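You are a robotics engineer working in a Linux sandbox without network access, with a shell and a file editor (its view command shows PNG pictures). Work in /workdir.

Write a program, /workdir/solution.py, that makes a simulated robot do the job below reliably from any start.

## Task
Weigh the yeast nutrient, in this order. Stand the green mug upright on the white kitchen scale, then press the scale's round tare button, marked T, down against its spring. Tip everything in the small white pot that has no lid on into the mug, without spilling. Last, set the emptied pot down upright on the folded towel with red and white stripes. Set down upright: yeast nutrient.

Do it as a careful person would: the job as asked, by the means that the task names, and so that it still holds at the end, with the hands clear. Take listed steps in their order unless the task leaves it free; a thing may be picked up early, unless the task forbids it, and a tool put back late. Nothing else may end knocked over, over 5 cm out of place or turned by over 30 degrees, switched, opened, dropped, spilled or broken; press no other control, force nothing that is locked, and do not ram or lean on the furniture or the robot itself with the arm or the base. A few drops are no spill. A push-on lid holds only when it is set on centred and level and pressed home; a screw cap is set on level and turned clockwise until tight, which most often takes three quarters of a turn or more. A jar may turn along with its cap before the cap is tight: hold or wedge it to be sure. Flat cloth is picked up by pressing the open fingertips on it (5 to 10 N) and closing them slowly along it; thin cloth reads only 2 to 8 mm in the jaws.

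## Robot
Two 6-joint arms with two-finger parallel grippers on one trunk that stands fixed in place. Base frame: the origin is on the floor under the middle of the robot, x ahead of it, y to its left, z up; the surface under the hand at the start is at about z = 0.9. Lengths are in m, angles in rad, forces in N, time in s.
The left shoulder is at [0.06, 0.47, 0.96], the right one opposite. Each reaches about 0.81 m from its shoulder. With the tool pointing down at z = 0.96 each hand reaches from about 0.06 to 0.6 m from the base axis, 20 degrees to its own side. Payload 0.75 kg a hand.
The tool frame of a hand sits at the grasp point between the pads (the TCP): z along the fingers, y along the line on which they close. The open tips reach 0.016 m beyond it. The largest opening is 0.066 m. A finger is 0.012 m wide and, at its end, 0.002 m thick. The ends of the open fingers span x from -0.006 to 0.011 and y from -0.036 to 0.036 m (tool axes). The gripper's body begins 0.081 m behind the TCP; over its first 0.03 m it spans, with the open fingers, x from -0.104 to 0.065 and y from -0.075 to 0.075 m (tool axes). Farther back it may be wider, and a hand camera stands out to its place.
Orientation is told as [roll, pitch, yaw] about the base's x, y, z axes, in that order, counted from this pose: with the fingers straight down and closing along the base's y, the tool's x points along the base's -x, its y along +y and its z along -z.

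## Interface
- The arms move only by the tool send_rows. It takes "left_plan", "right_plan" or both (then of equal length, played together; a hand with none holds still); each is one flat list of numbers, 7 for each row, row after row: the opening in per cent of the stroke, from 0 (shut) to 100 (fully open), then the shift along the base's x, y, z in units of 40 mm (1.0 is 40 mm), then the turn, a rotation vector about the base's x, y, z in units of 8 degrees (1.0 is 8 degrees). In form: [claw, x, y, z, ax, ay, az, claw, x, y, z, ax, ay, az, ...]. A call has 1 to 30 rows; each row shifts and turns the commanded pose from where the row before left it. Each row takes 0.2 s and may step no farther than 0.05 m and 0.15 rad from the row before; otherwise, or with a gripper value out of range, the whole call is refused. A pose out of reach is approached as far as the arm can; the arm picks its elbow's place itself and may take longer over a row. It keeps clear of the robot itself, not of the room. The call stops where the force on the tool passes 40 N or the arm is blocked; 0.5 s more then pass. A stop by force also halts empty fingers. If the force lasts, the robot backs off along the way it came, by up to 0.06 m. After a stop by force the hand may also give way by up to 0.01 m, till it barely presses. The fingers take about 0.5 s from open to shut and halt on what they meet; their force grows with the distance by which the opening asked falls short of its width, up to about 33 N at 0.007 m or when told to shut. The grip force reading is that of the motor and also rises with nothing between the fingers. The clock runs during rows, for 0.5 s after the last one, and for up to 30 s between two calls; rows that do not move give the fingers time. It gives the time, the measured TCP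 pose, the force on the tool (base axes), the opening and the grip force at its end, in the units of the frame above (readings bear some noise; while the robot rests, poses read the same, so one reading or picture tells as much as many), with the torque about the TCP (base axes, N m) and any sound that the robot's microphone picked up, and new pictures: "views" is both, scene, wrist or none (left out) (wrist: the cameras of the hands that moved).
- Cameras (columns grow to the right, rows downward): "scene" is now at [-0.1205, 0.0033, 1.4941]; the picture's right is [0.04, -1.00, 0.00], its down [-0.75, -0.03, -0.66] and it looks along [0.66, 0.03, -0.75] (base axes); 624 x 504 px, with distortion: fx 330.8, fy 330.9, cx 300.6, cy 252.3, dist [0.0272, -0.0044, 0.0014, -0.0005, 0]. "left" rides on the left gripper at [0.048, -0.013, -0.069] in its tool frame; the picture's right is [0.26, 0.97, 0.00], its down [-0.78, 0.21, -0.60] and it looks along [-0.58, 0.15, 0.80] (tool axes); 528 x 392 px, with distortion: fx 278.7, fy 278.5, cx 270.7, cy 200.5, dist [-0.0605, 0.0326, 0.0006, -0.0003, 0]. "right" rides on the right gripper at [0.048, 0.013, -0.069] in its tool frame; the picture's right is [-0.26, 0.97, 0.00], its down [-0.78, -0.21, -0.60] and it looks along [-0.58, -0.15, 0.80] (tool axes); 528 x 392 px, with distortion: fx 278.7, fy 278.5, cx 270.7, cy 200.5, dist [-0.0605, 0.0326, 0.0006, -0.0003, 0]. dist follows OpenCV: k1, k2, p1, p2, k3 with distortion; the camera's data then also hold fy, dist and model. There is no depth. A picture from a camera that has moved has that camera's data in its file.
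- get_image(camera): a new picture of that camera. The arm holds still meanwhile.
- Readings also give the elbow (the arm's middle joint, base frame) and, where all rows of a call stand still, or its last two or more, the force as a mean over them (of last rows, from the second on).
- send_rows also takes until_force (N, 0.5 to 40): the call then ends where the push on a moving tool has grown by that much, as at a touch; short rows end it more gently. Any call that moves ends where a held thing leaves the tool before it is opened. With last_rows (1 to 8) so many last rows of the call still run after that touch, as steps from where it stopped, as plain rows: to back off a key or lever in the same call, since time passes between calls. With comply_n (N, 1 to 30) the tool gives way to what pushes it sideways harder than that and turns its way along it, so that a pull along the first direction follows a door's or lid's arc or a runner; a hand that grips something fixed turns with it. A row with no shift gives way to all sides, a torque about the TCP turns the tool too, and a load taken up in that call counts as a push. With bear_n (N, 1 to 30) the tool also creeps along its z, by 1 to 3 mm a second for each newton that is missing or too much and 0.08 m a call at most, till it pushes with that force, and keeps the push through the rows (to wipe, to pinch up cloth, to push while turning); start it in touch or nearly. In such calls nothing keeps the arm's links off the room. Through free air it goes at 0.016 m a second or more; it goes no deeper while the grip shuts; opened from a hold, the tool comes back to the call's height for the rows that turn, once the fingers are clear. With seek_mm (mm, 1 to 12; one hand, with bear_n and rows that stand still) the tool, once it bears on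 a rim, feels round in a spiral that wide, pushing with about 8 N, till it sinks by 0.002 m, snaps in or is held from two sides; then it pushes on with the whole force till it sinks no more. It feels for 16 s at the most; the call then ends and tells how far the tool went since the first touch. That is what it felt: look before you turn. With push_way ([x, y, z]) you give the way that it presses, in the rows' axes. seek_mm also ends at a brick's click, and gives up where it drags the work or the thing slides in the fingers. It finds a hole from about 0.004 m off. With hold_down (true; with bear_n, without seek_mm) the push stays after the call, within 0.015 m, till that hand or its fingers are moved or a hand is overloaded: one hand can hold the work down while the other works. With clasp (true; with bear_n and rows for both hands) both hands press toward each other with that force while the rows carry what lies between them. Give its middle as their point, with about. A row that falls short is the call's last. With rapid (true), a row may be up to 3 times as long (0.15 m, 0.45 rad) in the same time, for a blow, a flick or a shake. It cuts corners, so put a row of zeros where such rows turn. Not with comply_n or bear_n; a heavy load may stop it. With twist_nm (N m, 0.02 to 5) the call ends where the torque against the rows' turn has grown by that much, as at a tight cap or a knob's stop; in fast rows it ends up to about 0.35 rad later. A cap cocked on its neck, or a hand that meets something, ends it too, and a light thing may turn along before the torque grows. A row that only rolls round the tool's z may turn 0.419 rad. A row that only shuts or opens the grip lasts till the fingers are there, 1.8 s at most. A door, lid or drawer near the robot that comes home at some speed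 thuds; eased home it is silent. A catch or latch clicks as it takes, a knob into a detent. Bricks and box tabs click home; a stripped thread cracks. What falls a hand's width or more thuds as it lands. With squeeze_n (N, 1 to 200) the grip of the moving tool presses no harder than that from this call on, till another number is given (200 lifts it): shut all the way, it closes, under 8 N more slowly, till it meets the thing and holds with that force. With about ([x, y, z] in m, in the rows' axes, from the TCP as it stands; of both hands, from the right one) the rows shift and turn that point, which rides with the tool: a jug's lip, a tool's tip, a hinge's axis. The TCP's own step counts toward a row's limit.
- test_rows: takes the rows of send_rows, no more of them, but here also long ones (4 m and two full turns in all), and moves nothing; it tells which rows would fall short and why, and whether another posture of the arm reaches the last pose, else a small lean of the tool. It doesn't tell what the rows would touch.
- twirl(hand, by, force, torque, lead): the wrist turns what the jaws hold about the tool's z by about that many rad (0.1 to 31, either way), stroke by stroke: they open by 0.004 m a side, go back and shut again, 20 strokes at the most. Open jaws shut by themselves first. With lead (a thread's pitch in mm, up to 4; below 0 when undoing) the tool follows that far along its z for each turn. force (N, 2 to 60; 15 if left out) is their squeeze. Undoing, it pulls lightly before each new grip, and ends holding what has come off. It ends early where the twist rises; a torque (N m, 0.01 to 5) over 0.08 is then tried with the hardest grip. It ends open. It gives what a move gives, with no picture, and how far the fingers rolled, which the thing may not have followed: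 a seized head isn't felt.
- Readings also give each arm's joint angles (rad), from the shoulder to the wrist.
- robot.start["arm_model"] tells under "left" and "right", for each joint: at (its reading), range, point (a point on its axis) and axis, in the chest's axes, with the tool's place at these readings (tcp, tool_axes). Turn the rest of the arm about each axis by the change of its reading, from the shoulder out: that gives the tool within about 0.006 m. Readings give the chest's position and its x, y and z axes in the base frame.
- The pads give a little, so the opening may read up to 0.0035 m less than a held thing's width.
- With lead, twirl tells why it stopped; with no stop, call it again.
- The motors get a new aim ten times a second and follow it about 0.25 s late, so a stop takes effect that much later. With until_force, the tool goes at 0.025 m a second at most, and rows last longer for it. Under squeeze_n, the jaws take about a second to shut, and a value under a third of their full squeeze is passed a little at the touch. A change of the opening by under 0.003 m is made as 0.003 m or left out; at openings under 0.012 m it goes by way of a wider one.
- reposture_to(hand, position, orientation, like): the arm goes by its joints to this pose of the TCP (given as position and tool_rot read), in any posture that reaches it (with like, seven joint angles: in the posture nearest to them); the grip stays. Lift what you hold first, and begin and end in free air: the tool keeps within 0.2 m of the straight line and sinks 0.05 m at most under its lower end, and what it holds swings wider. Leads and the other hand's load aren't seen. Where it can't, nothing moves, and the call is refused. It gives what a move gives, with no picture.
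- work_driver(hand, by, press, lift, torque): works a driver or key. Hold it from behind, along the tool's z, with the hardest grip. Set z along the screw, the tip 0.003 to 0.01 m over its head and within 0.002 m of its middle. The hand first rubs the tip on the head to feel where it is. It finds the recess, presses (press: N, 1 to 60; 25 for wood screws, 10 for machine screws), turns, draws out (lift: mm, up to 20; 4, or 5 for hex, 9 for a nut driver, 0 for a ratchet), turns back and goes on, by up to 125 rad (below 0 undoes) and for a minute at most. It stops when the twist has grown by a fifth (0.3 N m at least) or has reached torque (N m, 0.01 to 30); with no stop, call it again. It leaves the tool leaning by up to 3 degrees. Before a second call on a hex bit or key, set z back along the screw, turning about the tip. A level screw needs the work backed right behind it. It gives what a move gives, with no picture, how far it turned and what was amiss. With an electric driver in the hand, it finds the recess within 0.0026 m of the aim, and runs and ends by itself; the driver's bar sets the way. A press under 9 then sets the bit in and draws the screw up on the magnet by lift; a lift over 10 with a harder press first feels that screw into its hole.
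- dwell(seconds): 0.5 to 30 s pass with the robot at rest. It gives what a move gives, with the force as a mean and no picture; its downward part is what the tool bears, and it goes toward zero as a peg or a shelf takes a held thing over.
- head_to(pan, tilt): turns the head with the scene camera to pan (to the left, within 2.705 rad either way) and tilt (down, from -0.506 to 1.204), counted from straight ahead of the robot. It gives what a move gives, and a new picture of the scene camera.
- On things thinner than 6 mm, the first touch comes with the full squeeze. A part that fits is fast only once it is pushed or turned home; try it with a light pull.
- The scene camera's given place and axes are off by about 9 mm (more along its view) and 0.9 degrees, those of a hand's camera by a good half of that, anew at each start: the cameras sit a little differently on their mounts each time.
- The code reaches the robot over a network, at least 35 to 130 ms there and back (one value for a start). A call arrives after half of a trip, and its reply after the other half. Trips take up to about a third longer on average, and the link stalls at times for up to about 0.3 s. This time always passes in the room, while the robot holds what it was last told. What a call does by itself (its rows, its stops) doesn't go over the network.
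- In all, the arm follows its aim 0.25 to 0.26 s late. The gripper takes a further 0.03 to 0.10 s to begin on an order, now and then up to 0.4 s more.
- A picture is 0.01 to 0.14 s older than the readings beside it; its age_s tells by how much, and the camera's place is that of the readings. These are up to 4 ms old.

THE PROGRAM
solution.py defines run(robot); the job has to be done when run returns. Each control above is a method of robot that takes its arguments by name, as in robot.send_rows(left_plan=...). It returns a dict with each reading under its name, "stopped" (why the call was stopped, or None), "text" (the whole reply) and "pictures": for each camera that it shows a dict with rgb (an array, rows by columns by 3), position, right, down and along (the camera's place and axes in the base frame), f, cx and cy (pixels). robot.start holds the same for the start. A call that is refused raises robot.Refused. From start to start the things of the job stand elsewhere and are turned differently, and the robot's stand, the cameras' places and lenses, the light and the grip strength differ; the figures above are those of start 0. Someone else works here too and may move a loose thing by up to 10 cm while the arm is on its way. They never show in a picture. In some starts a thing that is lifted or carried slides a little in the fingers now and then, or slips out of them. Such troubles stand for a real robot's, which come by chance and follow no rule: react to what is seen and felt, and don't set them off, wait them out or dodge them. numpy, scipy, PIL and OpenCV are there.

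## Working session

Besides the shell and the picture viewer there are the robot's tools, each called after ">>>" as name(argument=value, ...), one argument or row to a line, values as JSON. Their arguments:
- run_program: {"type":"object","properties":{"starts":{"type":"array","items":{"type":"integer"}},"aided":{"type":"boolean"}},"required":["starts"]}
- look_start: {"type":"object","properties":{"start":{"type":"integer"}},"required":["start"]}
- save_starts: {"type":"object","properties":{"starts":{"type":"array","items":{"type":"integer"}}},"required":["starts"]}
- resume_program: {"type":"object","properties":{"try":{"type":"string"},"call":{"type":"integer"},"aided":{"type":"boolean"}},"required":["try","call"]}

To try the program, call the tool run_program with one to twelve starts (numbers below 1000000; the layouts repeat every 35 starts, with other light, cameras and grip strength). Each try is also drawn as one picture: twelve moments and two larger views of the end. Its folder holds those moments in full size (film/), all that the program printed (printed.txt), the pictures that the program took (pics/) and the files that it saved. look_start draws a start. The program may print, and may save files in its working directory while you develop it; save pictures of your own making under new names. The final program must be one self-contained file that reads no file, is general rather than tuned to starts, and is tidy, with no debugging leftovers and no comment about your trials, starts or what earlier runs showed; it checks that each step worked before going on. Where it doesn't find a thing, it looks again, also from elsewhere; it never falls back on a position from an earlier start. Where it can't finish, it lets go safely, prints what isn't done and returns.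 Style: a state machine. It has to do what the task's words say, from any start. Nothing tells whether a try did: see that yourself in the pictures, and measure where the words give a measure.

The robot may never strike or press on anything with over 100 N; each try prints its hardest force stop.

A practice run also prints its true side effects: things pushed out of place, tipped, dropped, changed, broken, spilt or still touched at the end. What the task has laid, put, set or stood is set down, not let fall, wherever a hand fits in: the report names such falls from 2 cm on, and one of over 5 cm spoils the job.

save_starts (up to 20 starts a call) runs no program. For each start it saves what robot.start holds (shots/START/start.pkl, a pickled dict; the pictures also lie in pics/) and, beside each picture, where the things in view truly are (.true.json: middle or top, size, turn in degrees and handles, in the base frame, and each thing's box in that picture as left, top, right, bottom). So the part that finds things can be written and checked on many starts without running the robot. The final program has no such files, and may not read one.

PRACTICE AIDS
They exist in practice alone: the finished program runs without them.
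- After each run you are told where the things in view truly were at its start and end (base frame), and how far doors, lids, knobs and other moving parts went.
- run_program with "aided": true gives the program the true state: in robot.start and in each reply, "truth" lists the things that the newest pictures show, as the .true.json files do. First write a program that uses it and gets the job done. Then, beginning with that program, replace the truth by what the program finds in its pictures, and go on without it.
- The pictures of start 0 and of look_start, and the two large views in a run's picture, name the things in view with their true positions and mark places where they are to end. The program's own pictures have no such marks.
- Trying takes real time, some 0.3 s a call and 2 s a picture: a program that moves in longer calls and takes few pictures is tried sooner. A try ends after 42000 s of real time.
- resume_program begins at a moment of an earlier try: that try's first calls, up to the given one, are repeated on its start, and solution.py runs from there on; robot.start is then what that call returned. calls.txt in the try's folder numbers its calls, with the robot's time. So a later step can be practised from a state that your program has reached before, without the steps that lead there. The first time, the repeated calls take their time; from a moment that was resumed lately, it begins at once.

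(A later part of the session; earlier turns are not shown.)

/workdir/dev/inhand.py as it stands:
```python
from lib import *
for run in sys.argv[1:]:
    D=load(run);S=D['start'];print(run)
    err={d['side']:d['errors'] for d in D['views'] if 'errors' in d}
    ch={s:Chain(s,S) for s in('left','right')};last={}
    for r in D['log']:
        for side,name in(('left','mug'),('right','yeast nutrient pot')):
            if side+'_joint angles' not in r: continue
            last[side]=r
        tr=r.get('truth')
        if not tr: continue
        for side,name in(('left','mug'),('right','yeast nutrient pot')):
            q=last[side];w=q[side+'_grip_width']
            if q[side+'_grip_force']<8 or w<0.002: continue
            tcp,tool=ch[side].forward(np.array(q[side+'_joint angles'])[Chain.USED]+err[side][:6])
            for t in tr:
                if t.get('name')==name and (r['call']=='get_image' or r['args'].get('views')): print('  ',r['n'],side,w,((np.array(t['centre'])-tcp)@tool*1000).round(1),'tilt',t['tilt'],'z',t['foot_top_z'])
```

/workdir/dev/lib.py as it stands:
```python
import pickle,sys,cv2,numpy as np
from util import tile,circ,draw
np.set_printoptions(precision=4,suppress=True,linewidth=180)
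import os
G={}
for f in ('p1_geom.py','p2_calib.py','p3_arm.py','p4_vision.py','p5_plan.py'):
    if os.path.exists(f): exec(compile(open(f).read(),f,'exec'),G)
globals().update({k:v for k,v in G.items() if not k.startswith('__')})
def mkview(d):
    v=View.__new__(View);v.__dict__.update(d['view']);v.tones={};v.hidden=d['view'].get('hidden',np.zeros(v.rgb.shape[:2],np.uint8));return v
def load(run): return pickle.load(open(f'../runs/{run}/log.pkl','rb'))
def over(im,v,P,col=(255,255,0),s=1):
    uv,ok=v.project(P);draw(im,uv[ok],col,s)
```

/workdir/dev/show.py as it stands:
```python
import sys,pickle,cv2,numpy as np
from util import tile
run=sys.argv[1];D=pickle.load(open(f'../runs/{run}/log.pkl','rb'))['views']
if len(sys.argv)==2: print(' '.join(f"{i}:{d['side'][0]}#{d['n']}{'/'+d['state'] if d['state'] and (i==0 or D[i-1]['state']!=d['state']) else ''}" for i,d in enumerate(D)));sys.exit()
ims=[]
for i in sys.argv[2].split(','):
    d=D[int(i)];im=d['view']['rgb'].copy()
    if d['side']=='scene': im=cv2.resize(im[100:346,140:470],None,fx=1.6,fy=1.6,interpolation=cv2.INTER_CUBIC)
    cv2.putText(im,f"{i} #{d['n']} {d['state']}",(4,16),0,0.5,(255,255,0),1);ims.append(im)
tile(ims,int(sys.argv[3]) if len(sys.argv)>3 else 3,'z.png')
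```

>>> run_program(
  starts=[0,1,2,3,5,6,8,9],
  aided=true,
)

```text
start 0: the program ran to its end; ended at 328 s after 148 calls; force stops 0; side effects: none; picture: runs/017_start0/film.png
truly, at the start (base frame, m): mug middle [0.489, 0.173, 0.947], turned -172.0 degrees; kitchen scale pan top [0.448, 0.0, 0.918], turned -90.0 degrees; kitchen scale tare button middle [0.344, -0.055, 0.919], slid to -0.0 (shut 0.0, open 0.002); yeast nutrient pot middle [0.292, -0.18, 0.93], turned -114.0 degrees; folded tea towel middle [0.531, -0.204, 0.908], turned 109.0 degrees; tea towel middle [0.45, 0.432, 0.903], its own corners [[0.275, 0.534, 0.901], [0.278, 0.529, 0.903], [0.284, 0.531, 0.904], [0.289, 0.531, 0.906]], 26% lying open; induction plate heat dial middle [0.619, -0.55, 0.937], turned to 210.0 degrees (shut 210.0, open 0.0)
truly, at the end (base frame, m): mug middle [0.427, -0.001, 0.965], turned 177.0 degrees; kitchen scale pan top [0.448, 0.0, 0.918], turned -90.0 degrees; kitchen scale tare button middle [0.344, -0.055, 0.919], slid to -0.0 (shut 0.0, open 0.002); yeast nutrient pot middle [0.536, -0.198, 0.947], turned -127.0 degrees; folded tea towel middle [0.531, -0.204, 0.908], turned 109.0 degrees; tea towel middle [0.45, 0.432, 0.903], its own corners [[0.275, 0.534, 0.901], [0.278, 0.529, 0.903], [0.284, 0.531, 0.904], [0.289, 0.531, 0.906]], 26% lying open; induction plate heat dial middle [0.619, -0.55, 0.937], turned to 210.0 degrees (shut 210.0, open 0.0)
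truly, parts that move: kitchen scale tare button slides from 0 (shut) to 2 (open) mm: -0 at the start, -0 to 2 on the way, -0 at the end; induction plate heat dial turns from 210 (shut) to 0 (open) degrees: 210 at the start, 210 to 210 on the way, 210 at the end; kettle switch turns from 0 (shut) to 14 (open) degrees: 0 at the start, 0 to 0 on the way, 0 at the end; kettle lid turns from 0 (shut) to 82 (open) degrees: -0 at the start, -0 to -0 on the way, -0 at the end; narrow top drawer slides from 0 (shut) to 420 (open) mm: 0 at the start, 0 to 0 on the way, 0 at the end; narrow middle drawer slides from 0 (shut) to 420 (open) mm: 0 at the start, 0 to 0 on the way, 0 at the end
take_mug: the green mug is not in the fingers
Done.

start 1: the program ran to its end; ended at 343 s after 153 calls; force stops 0; side effects: none; picture: runs/017_start1/film.png
truly, at the start (base frame, m): mug middle [0.382, 0.174, 0.947], turned -53.0 degrees; kitchen scale pan top [0.448, 0.0, 0.918], turned -90.0 degrees; kitchen scale tare button middle [0.344, -0.055, 0.919], slid to -0.0 (shut 0.0, open 0.002); yeast nutrient pot middle [0.267, -0.096, 0.93], turned 61.0 degrees; folded tea towel middle [0.467, -0.215, 0.908], turned 16.0 degrees; tea towel middle [0.45, 0.432, 0.903], its own corners [[0.275, 0.534, 0.901], [0.278, 0.529, 0.903], [0.284, 0.531, 0.904], [0.289, 0.531, 0.906]], 26% lying open; induction plate heat dial middle [0.619, -0.55, 0.937], turned to 210.0 degrees (shut 210.0, open 0.0)
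truly, at the end (base frame, m): mug middle [0.453, -0.016, 0.965], turned -63.0 degrees; kitchen scale pan top [0.448, 0.0, 0.918], turned -90.0 degrees; kitchen scale tare button middle [0.344, -0.055, 0.919], slid to -0.0 (shut 0.0, open 0.002); yeast nutrient pot middle [0.47, -0.229, 0.947], turned 30.0 degrees; folded tea towel middle [0.467, -0.215, 0.908], turned 17.0 degrees; tea towel middle [0.45, 0.432, 0.903], its own corners [[0.275, 0.534, 0.901], [0.278, 0.529, 0.903], [0.284, 0.531, 0.904], [0.289, 0.531, 0.906]], 26% lying open; induction plate heat dial middle [0.619, -0.55, 0.937], turned to 210.0 degrees (shut 210.0, open 0.0)
truly, parts that move: kitchen scale tare button slides from 0 (shut) to 2 (open) mm: -0 at the start, -0 to 2 on the way, -0 at the end; induction plate heat dial turns from 210 (shut) to 0 (open) degrees: 210 at the start, 210 to 210 on the way, 210 at the end; kettle switch turns from 0 (shut) to 14 (open) degrees: 0 at the start, 0 to 0 on the way, 0 at the end; kettle lid turns from 0 (shut) to 82 (open) degrees: -0 at the start, -0 to -0 on the way, -0 at the end; narrow top drawer slides from 0 (shut) to 420 (open) mm: 0 at the start, 0 to 0 on the way, 0 at the end; narrow middle drawer slides from 0 (shut) to 420 (open) mm: 0 at the start, 0 to 0 on the way, 0 at the end
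stand_mug: injected: the held thing left the tool
Done.

start 2: the program ran to its end; ended at 389 s after 170 calls; force stops 0; side effects: none; picture: runs/017_start2/film.png
truly, at the start (base frame, m): mug middle [0.552, 0.223, 0.947], turned -44.0 degrees; kitchen scale pan top [0.498, 0.05, 0.918], turned -90.0 degrees; kitchen scale tare button middle [0.394, -0.005, 0.919], slid to -0.0 (shut 0.0, open 0.002); yeast nutrient pot middle [0.324, -0.021, 0.93], turned 33.0 degrees; folded tea towel middle [0.524, -0.204, 0.908], turned -175.0 degrees; tea towel middle [0.5, 0.482, 0.903], its own corners [[0.325, 0.584, 0.901], [0.328, 0.579, 0.903], [0.334, 0.581, 0.904], [0.339, 0.581, 0.906]], 26% lying open; induction plate heat dial middle [0.669, -0.5, 0.937], turned to 210.0 degrees (shut 210.0, open 0.0)
truly, at the end (base frame, m): mug middle [0.498, 0.034, 0.965], turned -86.0 degrees; kitchen scale pan top [0.498, 0.05, 0.918], turned -90.0 degrees; kitchen scale tare button middle [0.394, -0.005, 0.919], slid to -0.0 (shut 0.0, open 0.002); yeast nutrient pot middle [0.518, -0.209, 0.947], turned -3.0 degrees; folded tea towel middle [0.524, -0.204, 0.908], turned -175.0 degrees; tea towel middle [0.5, 0.482, 0.903], its own corners [[0.325, 0.584, 0.901], [0.328, 0.579, 0.903], [0.334, 0.581, 0.904], [0.339, 0.581, 0.906]], 26% lying open; induction plate heat dial middle [0.669, -0.5, 0.937], turned to 210.0 degrees (shut 210.0, open 0.0)
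truly, parts that move: kitchen scale tare button slides from 0 (shut) to 2 (open) mm: -0 at the start, -0 to 2 on the way, -0 at the end; induction plate heat dial turns from 210 (shut) to 0 (open) degrees: 210 at the start, 210 to 210 on the way, 210 at the end; kettle switch turns from 0 (shut) to 14 (open) degrees: 0 at the start, 0 to 0 on the way, 0 at the end; narrow top drawer slides from 0 (shut) to 420 (open) mm: 0 at the start, 0 to 0 on the way, 0 at the end; kettle lid turns from 0 (shut) to 82 (open) degrees: -0 at the start, -0 to -0 on the way, -0 at the end; narrow middle drawer slides from 0 (shut) to 420 (open) mm: 0 at the start, 0 to 0 on the way, 0 at the end
stand_mug: injected: the held thing left the tool
pour: the right arm stopped: stopped in row 10 (right hand): the held thing left the tool; the commanded pose is now the measured one
Done.

start 3: the program ran to its end; ended at 601 s after 294 calls; force stops 0; side effects: mug tipped; spilled 32 ml or g; something was spilt; picture: runs/017_start3/film.png
truly, at the start (base frame, m): mug middle [0.513, 0.166, 0.947], turned -144.0 degrees; kitchen scale pan top [0.448, 0.0, 0.918], turned -90.0 degrees; kitchen scale tare button middle [0.344, -0.055, 0.919], slid to -0.0 (shut 0.0, open 0.002); yeast nutrient pot middle [0.315, -0.206, 0.93], turned 43.0 degrees; folded tea towel middle [0.54, -0.21, 0.908], turned -90.0 degrees; tea towel middle [0.45, 0.432, 0.903], its own corners [[0.275, 0.534, 0.901], [0.278, 0.529, 0.903], [0.284, 0.531, 0.904], [0.289, 0.531, 0.906]], 26% lying open; induction plate heat dial middle [0.619, -0.55, 0.937], turned to 210.0 degrees (shut 210.0, open 0.0)
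truly, at the end (base frame, m): mug middle [0.464, -0.054, 0.948], turned -139.0 degrees; kitchen scale pan top [0.448, 0.0, 0.918], turned -90.0 degrees; kitchen scale tare button middle [0.344, -0.055, 0.919], slid to -0.0 (shut 0.0, open 0.002); yeast nutrient pot middle [0.546, -0.209, 0.947], turned 28.0 degrees; folded tea towel middle [0.541, -0.209, 0.908], turned -90.0 degrees; tea towel middle [0.45, 0.432, 0.903], its own corners [[0.275, 0.534, 0.901], [0.278, 0.529, 0.903], [0.284, 0.531, 0.904], [0.289, 0.531, 0.906]], 26% lying open; induction plate heat dial middle [0.619, -0.55, 0.937], turned to 210.0 degrees (shut 210.0, open 0.0)
truly, parts that move: kitchen scale tare button slides from 0 (shut) to 2 (open) mm: -0 at the start, -0 to 2 on the way, -0 at the end; induction plate heat dial turns from 210 (shut) to 0 (open) degrees: 210 at the start, 210 to 210 on the way, 210 at the end; kettle switch turns from 0 (shut) to 14 (open) degrees: 0 at the start, 0 to 0 on the way, 0 at the end; kettle lid turns from 0 (shut) to 82 (open) degrees: -0 at the start, -0 to -0 on the way, -0 at the end; narrow top drawer slides from 0 (shut) to 420 (open) mm: 0 at the start, 0 to 0 on the way, 0 at the end; narrow middle drawer slides from 0 (shut) to 420 (open) mm: 0 at the start, 0 to 0 on the way, 0 at the end
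take_mug: the green mug has gone from its place
review: the mug doesn't stand on the middle of the pan
take_mug: no upright green mug is to be seen
take_mug: no upright green mug is to be seen
take_mug: no upright green mug is to be seen
take_mug: no upright green mug is to be seen
take_mug: no upright green mug is to be seen
take_mug: no upright green mug is to be seen
Not done: stand the green mug on the scale

start 5: the program ran to its end; ended at 354 s after 156 calls; force stops 0; side effects: none; picture: runs/017_start5/film.png
truly, at the start (base frame, m): mug middle [0.378, 0.162, 0.947], turned 88.0 degrees; kitchen scale pan top [0.448, 0.0, 0.918], turned -90.0 degrees; kitchen scale tare button middle [0.344, -0.055, 0.919], slid to -0.0 (shut 0.0, open 0.002); yeast nutrient pot middle [0.281, -0.098, 0.93], turned -86.0 degrees; folded tea towel middle [0.501, -0.31, 0.908], turned 152.0 degrees; tea towel middle [0.45, 0.432, 0.903], its own corners [[0.275, 0.534, 0.901], [0.278, 0.529, 0.903], [0.284, 0.531, 0.904], [0.289, 0.531, 0.906]], 26% lying open; induction plate heat dial middle [0.619, -0.55, 0.937], turned to 210.0 degrees (shut 210.0, open 0.0)
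truly, at the end (base frame, m): mug middle [0.45, 0.023, 0.965], turned 82.0 degrees; kitchen scale tare button middle [0.344, -0.055, 0.919], slid to -0.0 (shut 0.0, open 0.002); yeast nutrient pot middle [0.495, -0.31, 0.947], turned -127.0 degrees; folded tea towel middle [0.501, -0.31, 0.908], turned 152.0 degrees; tea towel middle [0.45, 0.432, 0.903], its own corners [[0.275, 0.534, 0.901], [0.278, 0.529, 0.903], [0.284, 0.531, 0.904], [0.289, 0.531, 0.906]], 26% lying open; induction plate heat dial middle [0.619, -0.55, 0.937], turned to 210.0 degrees (shut 210.0, open 0.0)
truly, parts that move: kitchen scale tare button slides from 0 (shut) to 2 (open) mm: -0 at the start, -0 to 2 on the way, -0 at the end; induction plate heat dial turns from 210 (shut) to 0 (open) degrees: 210 at the start, 210 to 210 on the way, 210 at the end; kettle switch turns from 0 (shut) to 14 (open) degrees: 0 at the start, 0 to 0 on the way, 0 at the end; kettle lid turns from 0 (shut) to 82 (open) degrees: -0 at the start, -0 to -0 on the way, -0 at the end; narrow top drawer slides from 0 (shut) to 420 (open) mm: 0 at the start, 0 to 0 on the way, 0 at the end; narrow middle drawer slides from 0 (shut) to 420 (open) mm: 0 at the start, 0 to 0 on the way, 0 at the end
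stand_pot: injected: the held thing left the tool
take_pot: the open white pot has gone from its place
Done.

start 6: the program ran to its end; ended at 370 s after 163 calls; force stops 0; side effects: none; picture: runs/017_start6/film.png
truly, at the start (base frame, m): mug middle [0.475, 0.229, 0.947], turned -167.0 degrees; kitchen scale pan top [0.448, 0.05, 0.918], turned -90.0 degrees; kitchen scale tare button middle [0.344, -0.005, 0.919], slid to -0.0 (shut 0.0, open 0.002); yeast nutrient pot middle [0.263, -0.084, 0.93], turned -26.0 degrees; folded tea towel middle [0.54, -0.16, 0.908], turned -90.0 degrees; tea towel middle [0.45, 0.482, 0.903], its own corners [[0.275, 0.584, 0.901], [0.278, 0.579, 0.903], [0.284, 0.581, 0.904], [0.289, 0.581, 0.906]], 26% lying open; induction plate heat dial middle [0.619, -0.5, 0.937], turned to 210.0 degrees (shut 210.0, open 0.0)
truly, at the end (base frame, m): mug middle [0.427, 0.051, 0.965], turned -179.0 degrees; kitchen scale tare button middle [0.344, -0.005, 0.919], slid to -0.0 (shut 0.0, open 0.002); yeast nutrient pot middle [0.53, -0.148, 0.947], turned -60.0 degrees; folded tea towel middle [0.54, -0.16, 0.908], turned -90.0 degrees; tea towel middle [0.45, 0.482, 0.903], its own corners [[0.275, 0.584, 0.901], [0.278, 0.579, 0.903], [0.284, 0.581, 0.904], [0.289, 0.581, 0.906]], 26% lying open; induction plate heat dial middle [0.619, -0.5, 0.937], turned to 210.0 degrees (shut 210.0, open 0.0); measuring jug middle [0.7, 0.365, 0.972], turned -90.0 degrees
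truly, parts that move: kitchen scale tare button slides from 0 (shut) to 2 (open) mm: -0 at the start, -0 to 2 on the way, -0 at the end; induction plate heat dial turns from 210 (shut) to 0 (open) degrees: 210 at the start, 210 to 210 on the way, 210 at the end; kettle switch turns from 0 (shut) to 14 (open) degrees: 0 at the start, 0 to 0 on the way, 0 at the end; kettle lid turns from 0 (shut) to 82 (open) degrees: -0 at the start, -0 to -0 on the way, -0 at the end; narrow top drawer slides from 0 (shut) to 420 (open) mm: 0 at the start, 0 to 0 on the way, 0 at the end; narrow middle drawer slides from 0 (shut) to 420 (open) mm: 0 at the start, 0 to 0 on the way, 0 at the end
pour: injected: stop
Done.

start 8: the program ran to its end; ended at 381 s after 159 calls; force stops 0; side effects: none; picture: runs/017_start8/film.png
truly, at the start (base frame, m): mug middle [0.365, 0.191, 0.947], turned 145.0 degrees; kitchen scale pan top [0.448, 0.0, 0.918], turned -90.0 degrees; kitchen scale tare button middle [0.344, -0.055, 0.919], slid to -0.0 (shut 0.0, open 0.002); yeast nutrient pot middle [0.249, -0.125, 0.93], turned -86.0 degrees; folded tea towel middle [0.511, -0.239, 0.908], turned -180.0 degrees; tea towel middle [0.45, 0.432, 0.903], its own corners [[0.275, 0.534, 0.901], [0.278, 0.529, 0.903], [0.284, 0.531, 0.904], [0.289, 0.531, 0.906]], 26% lying open; induction plate heat dial middle [0.619, -0.55, 0.937], turned to 210.0 degrees (shut 210.0, open 0.0)
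truly, at the end (base frame, m): mug middle [0.435, 0.017, 0.965], turned 135.0 degrees; kitchen scale tare button middle [0.344, -0.055, 0.919], slid to -0.0 (shut 0.0, open 0.002); yeast nutrient pot middle [0.502, -0.242, 0.947], turned -120.0 degrees; folded tea towel middle [0.511, -0.239, 0.908], turned -180.0 degrees; tea towel middle [0.45, 0.432, 0.903], its own corners [[0.275, 0.534, 0.901], [0.278, 0.529, 0.903], [0.284, 0.531, 0.904], [0.289, 0.531, 0.906]], 26% lying open; induction plate heat dial middle [0.619, -0.55, 0.937], turned to 210.0 degrees (shut 210.0, open 0.0)
truly, parts that move: kitchen scale tare button slides from 0 (shut) to 2 (open) mm: -0 at the start, -0 to 2 on the way, -0 at the end; induction plate heat dial turns from 210 (shut) to 0 (open) degrees: 210 at the start, 210 to 210 on the way, 210 at the end; kettle switch turns from 0 (shut) to 14 (open) degrees: 0 at the start, 0 to 0 on the way, 0 at the end; kettle lid turns from 0 (shut) to 82 (open) degrees: -0 at the start, -0 to -0 on the way, -0 at the end; narrow top drawer slides from 0 (shut) to 420 (open) mm: 0 at the start, 0 to 0 on the way, 0 at the end; narrow middle drawer slides from 0 (shut) to 420 (open) mm: 0 at the start, 0 to 0 on the way, 0 at the end
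pour: injected: stop
Done.

start 9: the program ran to its end; ended at 358 s after 158 calls; force stops 0; side effects: none; picture: runs/017_start9/film.png
truly, at the start (base frame, m): mug middle [0.404, 0.217, 0.947], turned -35.0 degrees; kitchen scale pan top [0.448, 0.0, 0.918], turned -90.0 degrees; kitchen scale tare button middle [0.344, -0.055, 0.919], slid to -0.0 (shut 0.0, open 0.002); yeast nutrient pot middle [0.31, -0.14, 0.93], turned -152.0 degrees; folded tea towel middle [0.54, -0.21, 0.908], turned -90.0 degrees; tea towel middle [0.45, 0.432, 0.903], its own corners [[0.275, 0.534, 0.901], [0.278, 0.529, 0.903], [0.284, 0.531, 0.904], [0.289, 0.531, 0.906]], 26% lying open; induction plate heat dial middle [0.619, -0.55, 0.937], turned to 210.0 degrees (shut 210.0, open 0.0)
truly, at the end (base frame, m): mug middle [0.459, -0.009, 0.965], turned -40.0 degrees; kitchen scale tare button middle [0.344, -0.055, 0.919], slid to -0.0 (shut 0.0, open 0.002); yeast nutrient pot middle [0.542, -0.201, 0.947], turned 179.0 degrees; folded tea towel middle [0.54, -0.21, 0.908], turned -90.0 degrees; tea towel middle [0.45, 0.432, 0.903], its own corners [[0.275, 0.534, 0.901], [0.278, 0.529, 0.903], [0.284, 0.531, 0.904], [0.289, 0.531, 0.906]], 26% lying open; induction plate heat dial middle [0.619, -0.55, 0.937], turned to 210.0 degrees (shut 210.0, open 0.0)
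truly, parts that move: kitchen scale tare button slides from 0 (shut) to 2 (open) mm: -0 at the start, -0 to 2 on the way, -0 at the end; induction plate heat dial turns from 210 (shut) to 0 (open) degrees: 210 at the start, 210 to 210 on the way, 210 at the end; kettle switch turns from 0 (shut) to 14 (open) degrees: 0 at the start, 0 to 0 on the way, 0 at the end; kettle lid turns from 0 (shut) to 82 (open) degrees: -0 at the start, -0 to -0 on the way, -0 at the end; narrow top drawer slides from 0 (shut) to 420 (open) mm: 0 at the start, 0 to 0 on the way, 0 at the end; narrow middle drawer slides from 0 (shut) to 420 (open) mm: 0 at the start, 0 to 0 on the way, 0 at the end
take_mug: the green mug has gone from its place
stand_mug: injected: stop
Done.
```

```bash
cd /workdir/dev; grep "== take_pot" -A200 ../runs/017_start3/trace.txt | cut -c1-150 | head -48; python3 show.py 017_start3 | cut -c1-900; python3 inhand.py 017_start3; echo; grep "== take_pot" -A200 ../runs/017_start2/trace.txt | cut -c1-190 | head -32; python3 inhand.py 017_start2;python3 show.py 017_start2
```

```text
== take_pot #80 t=171.7
  #81 t=173.7 r line [ 0.3209 -0.0928  1.1   ] err [ 0.6 -0.8 -0.4] rot 0.0 F [-10.2, -13.9, -10.6] w 0.0 q [ 0.98  0.12  1.34 -0.03  1.34 -0.05]
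    find striped towel v30s [ 0.545 -0.21   0.9  ] yaw 0 d [  65. -210.] score 0.62/0.00
    find open white pot v32r [ 0.3155 -0.2065  0.9   ] yaw 0 d [1.5 9.5] score 0.95/0.26
    shown open white pot v33 0.67
  #89 t=190.8 r line [ 0.2665 -0.2228  0.9611] err [-1.4  1.7 -0.4] rot 0.6 F [-2.1, 2.5, 5.9] w 0.0659 q [ 1.36 -0.27  2.57 -1.46  0.82  2.04]
  #90 t=192.2 r line [ 0.2665 -0.2228  0.9611] err [-0.7  0.2 -1.1] rot 0.3 F [-0.2, 8.6, -5.8] w 0.0659 q [ 1.35 -0.27  2.57 -1.46  0.82  2.02]
    find open white pot v34r [ 0.3185 -0.208   0.9   ] yaw 0 d [ 3.  -1.5] score 0.70/0.45
  #92 t=196.1 r line [ 0.3137 -0.2095  0.932 ] err [ 0.7 -0.5 -0.4] rot 0.1 F [-6.5, -9.3, 2.1] w 0.0659 q [ 1.16 -0.09  2.52 -1.74  0.69  2.22]
    shown open white pot v35 0.43
    hold r #94 w 0.0468 gf 15.6
   INJECTED drop, width now 0.0403
  #98 t=208.4 r line [ 0.3144 -0.21    0.9616] err [0.3 2.4 3.6] rot 0.0 F [3.4, 0.3, -0.5] w 0.0403 q [ 1.16 -0.18  2.47 -1.56  0.68  2.01]
    hold r #98 w 0.0403 gf 12.9
== pour #98 t=208.4
  #99 t=211.2 r line [ 0.3147 -0.2077  1.0607] err [ 0.6 -0.6  0.9] rot 0.0 F [2.1, 0.7, -10.5] w 0.0403 q [ 1.16 -0.38  2.27 -1.14  0.78  1.45]
  #100 t=216.0 r line [ 0.4602 -0.0233  1.0607] err [ 1.3 -1.9  1.7] rot 0.6 F [-11.4, -14.5, -1.9] w 0.0403 q [ 0.97  0.3   1.53 -1.02  0.46  0.88]
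  #101 t=217.4 r line [ 0.4602 -0.0233  1.0607] err [ 1.8 -1.   1.1] rot 0.3 F [-9.6, -14.4, -3.6] w 0.0403 q [ 0.97  0.3   1.53 -0.99  0.46  0.85]
  #102 t=218.8 r line [ 0.4602 -0.0233  1.0607] err [ 1.5 -0.4  1. ] rot 0.6 F [1.9, -1.8, 4.0] w 0.0403 q [ 0.97  0.3   1.53 -1.01  0.46  0.87]
    find green mug v36l [0.4515 0.0265 0.918 ] yaw 0 d [ 0.5 31.5] score 0.63/0.16
    hold r #104 w 0.0403 gf 13.2
    seat v37 -12,-20,-5°
  #105 t=222.4 r line [ 0.4617 -0.0237  1.082 ] err [-2.3  1.1  0.3] rot 0.0 F [0.5, -0.9, -10.1] w 0.0403 q [ 0.98  0.28  1.48 -0.91  0.5   0.76]
  #106 t=224.4 r line [0.4795 0.0222 1.082 ] err [-0.5  1.2 -0.1] rot 0.3 F [-10.8, -20.8, -5.4] w 0.0403 q [ 0.99  0.45  1.22 -0.78  0.56  0.62]
    find green mug v38l [0.451  0.0265 0.918 ] yaw 0 d [ 0.  31.5] score 0.62/0.17
    hold r #108 w 0.04 gf 12.1
    seat v39 NONE
  #109 t=228.0 r line [0.4667 0.0035 1.0607] err [-0.2 -0.  16.6] rot 1.8 F [8.9, 16.6, 5.5] w 0.0403 q [ 0.99  0.36  1.4  -0.93  0.48  0.78]
  #110 t=229.6 r line [0.4667 0.0035 1.0607] err [ 1.2 -1.2 15.4] rot 1.8 F [-1.4, -5.7, 12.6] w 0.0403 q [ 0.99  0.36  1.4  -0.93  0.48  0.77]
  #111 t=231.2 r line [0.4667 0.0035 1.0607] err [0.2 0.7 6.5] rot 0.6 F [-1.3, -1.5, 2.6] w 0.0407 q [ 0.99  0.38  1.4  -0.92  0.48  0.78]
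  #112 t=232.6 r line [0.4667 0.0035 1.0607] err [ -3.6   3.8 -15.3] rot 1.4 F [-0.1, -0.7, 3.6] w 0.0403 q [ 1.    0.4   1.41 -0.92  0.48  0.8 ]
    find green mug v40l [0.469  0.0035 0.918 ] yaw 0 d [18.   8.5] score 0.52/0.52
    hold r #114 w 0.0403 gf 13.5
    seat v41 6,5,-9°
  #115 t=235.9 r line [0.4631 0.0073 1.057 ] err [-0.7 -1.1 -8.6] rot 0.0 F [4.2, 8.3, -4.5] w 0.0403 q [ 1.    0.4   1.4  -0.86  0.51  0.74]
  #116 t=237.7 r line [ 0.4863 -0.0062  1.057 ] err [ 0.3  0.5 -5. ] rot 0.6 F [-10.5, -15.8, -3.1] w 0.0403 q [ 0.96  0.42  1.38 -0.92  0.5   0.79]
  #117 t=239.1 r line [ 0.4863 -0.0062  1.057 ] err [ 0.7  0.3 -4.2] rot 0.4 F [10.3, 16.9, -2.1] w 0.0403 q [ 0.96  0.41  1.38 -0.94  0.49  0.8 ]
  #118 t=240.5 r line [ 0.4863 -0.0062  1.057 ] err [ 0.7 -0.8 -1.6] rot 0.3 F [9.8, 14.8, -1.8] w 0.0403 q [ 0.96  0.41  1.38 -0.93  0.49  0.79]
    find green mug v42l [0.4775 0.0015 0.918 ] yaw 0 d [26.5  6.5] score 0.37/0.05
    hold r #120 w 0.0403 gf 13.1
    seat v43 NONE
    hold r #125 w 0.0403 gf 12.4
    change 0.06
    hold r #130 w 0.0403 gf 12.2
    change 0.84
== stand_pot #130 t=281.8
    hold r #132 w 0.0403 gf 12.4
    seat v46 -5,-19,7°
0:l#3/calibrate 1:l#5 2:l#8 3:l#10 4:l#12 5:r#15 6:r#17 7:r#20 8:r#22 9:r#24 10:s#26/survey 11:l#28 12:s#30 13:s#31/take_mug 14:l#33 15:l#35 16:l#37 17:s#40 18:l#42 19:l#44 20:l#46 21:l#48 22:s#52/stand_mug 23:l#65 24:s#66/tare 25:r#68 26:l#69 27:r#72 28:r#74 29:l#80 30:s#83/take_pot 31:s#84 32:r#86 33:r#88 34:r#91 35:r#93 36:l#103/pour 37:r#104 38:l#107 39:r#108 40:l#113 41:r#114 42:l#119 43:r#120 44:l#125 45:l#128 46:r#132/stand_pot 47:s#135 48:s#144/review 49:r#146 50:l#150 51:s#152/take_mug 52:s#153 53:l#155 54:l#157 55:l#159 56:r#162 57:l#164 58:l#165 59:r#167 60:r#169 61:l#171 62:l#172 63:s#176 64:s#177 65:l#179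 66:l#181 67:l#183 68:r#186 69:l#188 70:l#189 71:r#191 72:r#193 73:l#195 74:l#196 75:s#200 76:s#201 77:l#203 78:l#205 79:l#207 80:r#210 81:l#212 82:l#213 83:r#215 84:r#217 85:l#219 86:l#220 87:s#224 88:s#225 89:l#227 90:l#229 91:l#231 92:r#234 93:l#236 94:r#238 95:r#240 96:l
017_start3
   52 left 0.0068 [ 30.1 -50.7  22.3] tilt 0 z [0.945, 1.041]
   103 right 0.0403 [29.7  0.6 17. ] tilt 13 z [0.992, 1.064]
   104 right 0.0403 [29.7  0.6 17. ] tilt 13 z [0.992, 1.064]
   107 right 0.04 [29.4  0.8 17. ] tilt 11 z [1.013, 1.081]
   108 right 0.04 [30.3  0.9 17.2] tilt 11 z [1.013, 1.081]
   113 right 0.0403 [27.1 -0.8 17.1] tilt 14 z [0.978, 1.049]
   114 right 0.0403 [28.  -0.6 17.6] tilt 14 z [0.978, 1.049]
   119 right 0.0403 [29.1  0.4 15.5] tilt 13 z [0.987, 1.059]
   120 right 0.0403 [29.6  0.5 15.8] tilt 13 z [0.987, 1.059]
   125 right 0.0403 [30.9 -1.8 15. ] tilt 164 z [1.134, 1.209]
   128 right 0.0403 [30.4 -2.  15.3] tilt 163 z [1.136, 1.21]
   132 right 0.0403 [30.1  1.2 15.4] tilt 12 z [0.992, 1.064]
   135 right 0.04 [31.8  0.5 16.6] tilt 5 z [0.926, 0.99]

== take_pot #97 t=209.8
  #98 t=211.8 r line [ 0.3721 -0.0435  1.1   ] err [ 2.9 -1.3 -0.3] rot 0.0 F [-15.1, -17.8, -12.9] w 0.0 q [ 0.9   0.42  0.91  0.09  1.46 -0.36]
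    find striped towel v31s [ 0.51 -0.21  0.9 ] yaw 6 d [  30. -210.] score 0.69/0.00
    find open white pot v33r [ 0.317 -0.02   0.9  ] yaw 0 d [-4.  4.] score 0.94/0.45
    shown open white pot v34 0.39
  #106 t=230.2 r line [ 0.2776 -0.0534  0.9611] err [-0.4  0.9  1.4] rot 0.2 F [-2.3, 2.3, 6.1] w 0.0659 q [ 1.29  0.09  2.15 -1.63  0.46  1.92]
    find open white pot v35r [ 0.3185 -0.0215  0.9   ] yaw 0 d [ 1.5 -1.5] score 0.62/0.52
  #108 t=234.0 r line [ 0.3147 -0.0247  0.932 ] err [-0.4  0.3 -0.1] rot 0.3 F [-6.8, -11.3, 4.2] w 0.0659 q [ 1.22  0.26  2.03 -1.79  0.41  2.04]
    shown open white pot v36 0.57
    hold r #110 w 0.0468 gf 14.3
  #111 t=239.9 r line [ 0.3143 -0.024   0.9622] err [ 0.4  0.6 -0.4] rot 0.0 F [-1.0, 2.0, -9.6] w 0.0468 q [ 1.22  0.2   2.   -1.59  0.4   1.82]
    hold r #111 w 0.0468 gf 14.7
== pour #111 t=239.9
  #112 t=243.7 send_rows STOP=stopped in row 10 (right hand): the held thing left the tool; the commanded pose is now the measured one ['stopped in row 10 (right hand): the held thing left t
  #112 t=243.7 r line [ 0.3146 -0.0234  1.0607] err [ 1.  -1.4  1.6] rot 0.0 F [0.4, -1.3, -0.8] w 0.0 q [ 1.21  0.05  1.82 -0.97  0.5   1.14]
  FAIL the right arm stopped: stopped in row 10 (right hand): the held thing left the tool; the commanded pose is now the measured one
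== clear_hands #112 t=243.7
  #116 t=253.1 r line [ 0.2731 -0.0598  1.0974] err [-0.7  0.3 -1.7] rot 0.0 F [6.0, 14.1, -0.4] w 0.0659 q [ 1.3  -0.12  1.92 -0.93  0.62  1.12]
  #117 t=254.5 r line [ 0.2724 -0.0595  1.1   ] err [-0.4 -0.9 -0.9] rot 0.0 F [2.9, 0.9, -9.5] w 0.0659 q [ 1.31 -0.13  1.91 -0.92  0.63  1.1 ]
== take_pot #118 t=258.9
    find striped towel v37s [ 0.51 -0.21  0.9 ] yaw 6 d [  30. -210.] score 0.69/0.00
    find open white pot v39r [ 0.3265 -0.021   0.9   ] yaw 0 d [-4.5  2. ] score 0.83/0.30
    find open white pot v39r [ 0.323 -0.024  0.918] yaw 0 d [-8. -1.] score 0.57/0.22
    shown open white pot v40 0.44
  #125 t=272.7 r line [ 0.2865 -0.0537  0.9611] err [ 0.  -0.3  0.2] rot 0.4 F [-1.4, -0.6, 4.1] w 0.0659 q [ 1.27  0.1   2.14 -1.61  0.46  1.9 ]
    find open white pot v41r [ 0.3265 -0.022   0.9   ] yaw 0 d [ 0. -1.] score 0.62/0.49
  #127 t=276.6 r line [ 0.3226 -0.0252  0.932 ] err [-0.1  0.4  0.6] rot 0.3 F [-5.5, -10.6, 3.0] w 0.0659 q [ 1.2   0.27  2.02 -1.78  0.41  2.04]
    shown open white pot v42 0.57
    hold r #129 w 0.0461 gf 13.3
  #130 t=282.4 r line [ 0.3225 -0.0247  0.9626] err [-0.6  1.   0.1] rot 0.0 F [-1.4, 1.1, -9.2] w 0.0461 q [ 1.2   0.21  1.99 -1.61  0.39  1.84]
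    hold r #130 w 0.0461 gf 12.6
== pour #130 t=282.4
017_start2
   70 left 0.0069 [-2.4 31.6 34.1] tilt 1 z [0.95, 1.047]
   134 right 0.0461 [-0.2 -6.  12.9] tilt 11 z [1.02, 1.091]
   135 right 0.0461 [ 0.4 -5.6 13.1] tilt 11 z [1.02, 1.091]
   140 right 0.0459 [-1.   5.4 12.9] tilt 159 z [1.104, 1.182]
   143 right 0.0459 [-0.6  5.7 13. ] tilt 159 z [1.102, 1.18]
   148 right 0.0459 [ 0.3 -6.  13. ] tilt 11 z [1.022, 1.094]
   151 right 0.0459 [-0.5 -2.4 14.9] tilt 1 z [0.938, 0.999]
0:l#3/calibrate 1:l#5 2:l#8 3:l#10 4:l#12 5:r#15 6:r#17 7:r#20 8:r#22 9:r#24 10:s#26/survey 11:l#28 12:s#30 13:s#31/take_mug 14:l#33 15:l#35 16:l#37 17:l#39 18:s#58 19:l#60 20:l#62 21:l#64 22:l#66 23:s#70/stand_mug 24:l#82 25:s#83/tare 26:r#85 27:l#86 28:r#89 29:r#91 30:l#97 31:s#100/take_pot 32:s#101 33:r#103 34:r#105 35:r#107 36:r#109 37:s#119 38:s#120 39:r#122 40:r#124 41:r#126 42:r#128 43:l#134/pour 44:r#135 45:l#140 46:l#143 47:r#148/stand_pot 48:s#151 49:s#163/review 50:r#165 51:l#169
```

```bash
cd /workdir/dev; grep "== take_mug" -A200 ../runs/017_start3/trace.txt | sed -n '1,/== tare/p' | cut -c1-150 | tail -n 26; python3 show.py 017_start3 19,20,21,23,39,40 3; grep -h "find green mug v[0-9]*l .* 0.918 *\]" ../runs/01[4567]*/trace.txt | sed 's/.* d \[\(.*\)\] score.*/\1/' | awk '{printf "%d\n", sqrt($1*$1+$2*$2)/3}' | sort -n | uniq -c | awk '{printf "%s:%s ", $2*3,$1}'
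```

```text
  #47 t=114.7 l line [0.5915 0.1751 0.982 ] err [-0.5 -1.6  1. ] rot 0.0 F [-20.3, 11.4, -3.1] w 0.0299 q [ 0.55  0.57  1.09 -0.15  0.98  0.19]
    shown green mug v21 0.43
    hold l #49 w 0.0068 gf 32.9
  #50 t=120.6 l line [0.5916 0.1742 1.0301] err [-0.6 -0.7  0.4] rot 0.0 F [-0.8, 0.0, -12.5] w 0.0068 q [ 0.55  0.56  0.94 -0.13  1.12  0.18]
    hold l #50 w 0.0068 gf 32.8
== stand_mug #50 t=120.6
  #51 t=124.8 l line [0.4693 0.0269 1.03  ] err [ 1.1  0.6 -2.3] rot 0.5 F [-10.0, 12.4, -5.2] w 0.0068 q [ 0.87  0.55  0.97 -0.14  1.12  0.17]
    hold l #51 w 0.0068 gf 33.2
    find kitchen scale v22s [ 0.451 -0.005  0.9  ] yaw -1 d [0. 0.] score 0.71/0.25
  #53 t=126.7 l line [0.4693 0.0269 1.015 ] err [-1.  -1.7  2.8] rot 0.3 F [18.3, -22.8, 4.0] w 0.0068 q [ 0.87  0.54  1.01 -0.13  1.08  0.18]
  #54 t=128.1 l line [0.4693 0.0269 1.015 ] err [ 2.7  1.8 -0.6] rot 0.5 F [20.3, -24.0, 3.3] w 0.0068 q [ 0.86  0.54  1.03 -0.15  1.06  0.18]
  #55 t=129.4 l line [0.4693 0.0269 1.015 ] err [-0.8 -0.3 -1.2] rot 0.3 F [-11.7, 14.7, -6.9] w 0.0068 q [ 0.87  0.54  1.03 -0.13  1.06  0.18]
    hold l #55 w 0.0068 gf 32.8
  #56 t=131.1 l line [0.4693 0.0269 1.009 ] err [ 0.1 -0.5 -1.2] rot 0.2 F [-0.2, 1.2, 1.1] w 0.0068 q [ 0.87  0.54  1.04 -0.14  1.05  0.18]
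    hold l #56 w 0.0068 gf 32.7
  #57 t=132.4 l line [0.4693 0.0269 1.005 ] err [0.1 0.  0.6] rot 0.2 F [18.6, -24.0, 1.5] w 0.0068 q [ 0.87  0.54  1.05 -0.14  1.04  0.18]
    hold l #57 w 0.0068 gf 33.0
  #58 t=134.0 l line [0.4693 0.0269 1.001 ] err [-1.  -0.8  1.4] rot 0.2 F [18.9, -23.1, 1.6] w 0.0068 q [ 0.87  0.54  1.07 -0.14  1.03  0.18]
    hold l #58 w 0.0068 gf 32.5
  #59 t=135.6 l line [0.4693 0.0269 0.997 ] err [ 1.6 -0.2  3.7] rot 0.7 F [10.3, -13.2, 15.0] w 0.0068 q [ 0.87  0.54  1.08 -0.15  1.    0.19]
    hold l #59 w 0.0068 gf 32.8
  #60 t=137.4 l line [0.4693 0.0269 0.993 ] err [ 1.8 -0.9  7.6] rot 1.1 F [3.6, -4.5, 10.4] w 0.0068 q [ 0.87  0.54  1.09 -0.15  0.99  0.18]
  #63 t=143.2 l line [0.4454 0.048  1.0555] err [-1.  -0.3  1. ] rot 0.0 F [17.1, -18.8, 5.0] w 0.0281 q [ 0.88  0.4   1.13 -0.14  1.09  0.19]
    find kitchen scale v23l [ 0.45  -0.005  0.9  ] yaw -2 d [-1.  0.] score 0.68/0.25
    find green mug v23l [0.444  0.0005 0.918 ] yaw 0 d [-7.   5.5] score 0.64/0.43
== tare #65 t=146.6
0:25 3:67 6:32 9:7 12:2 18:1 27:1 30:2 36:1 39:1 42:1 45:5 48:7 57:3 60:5 81:1 
```

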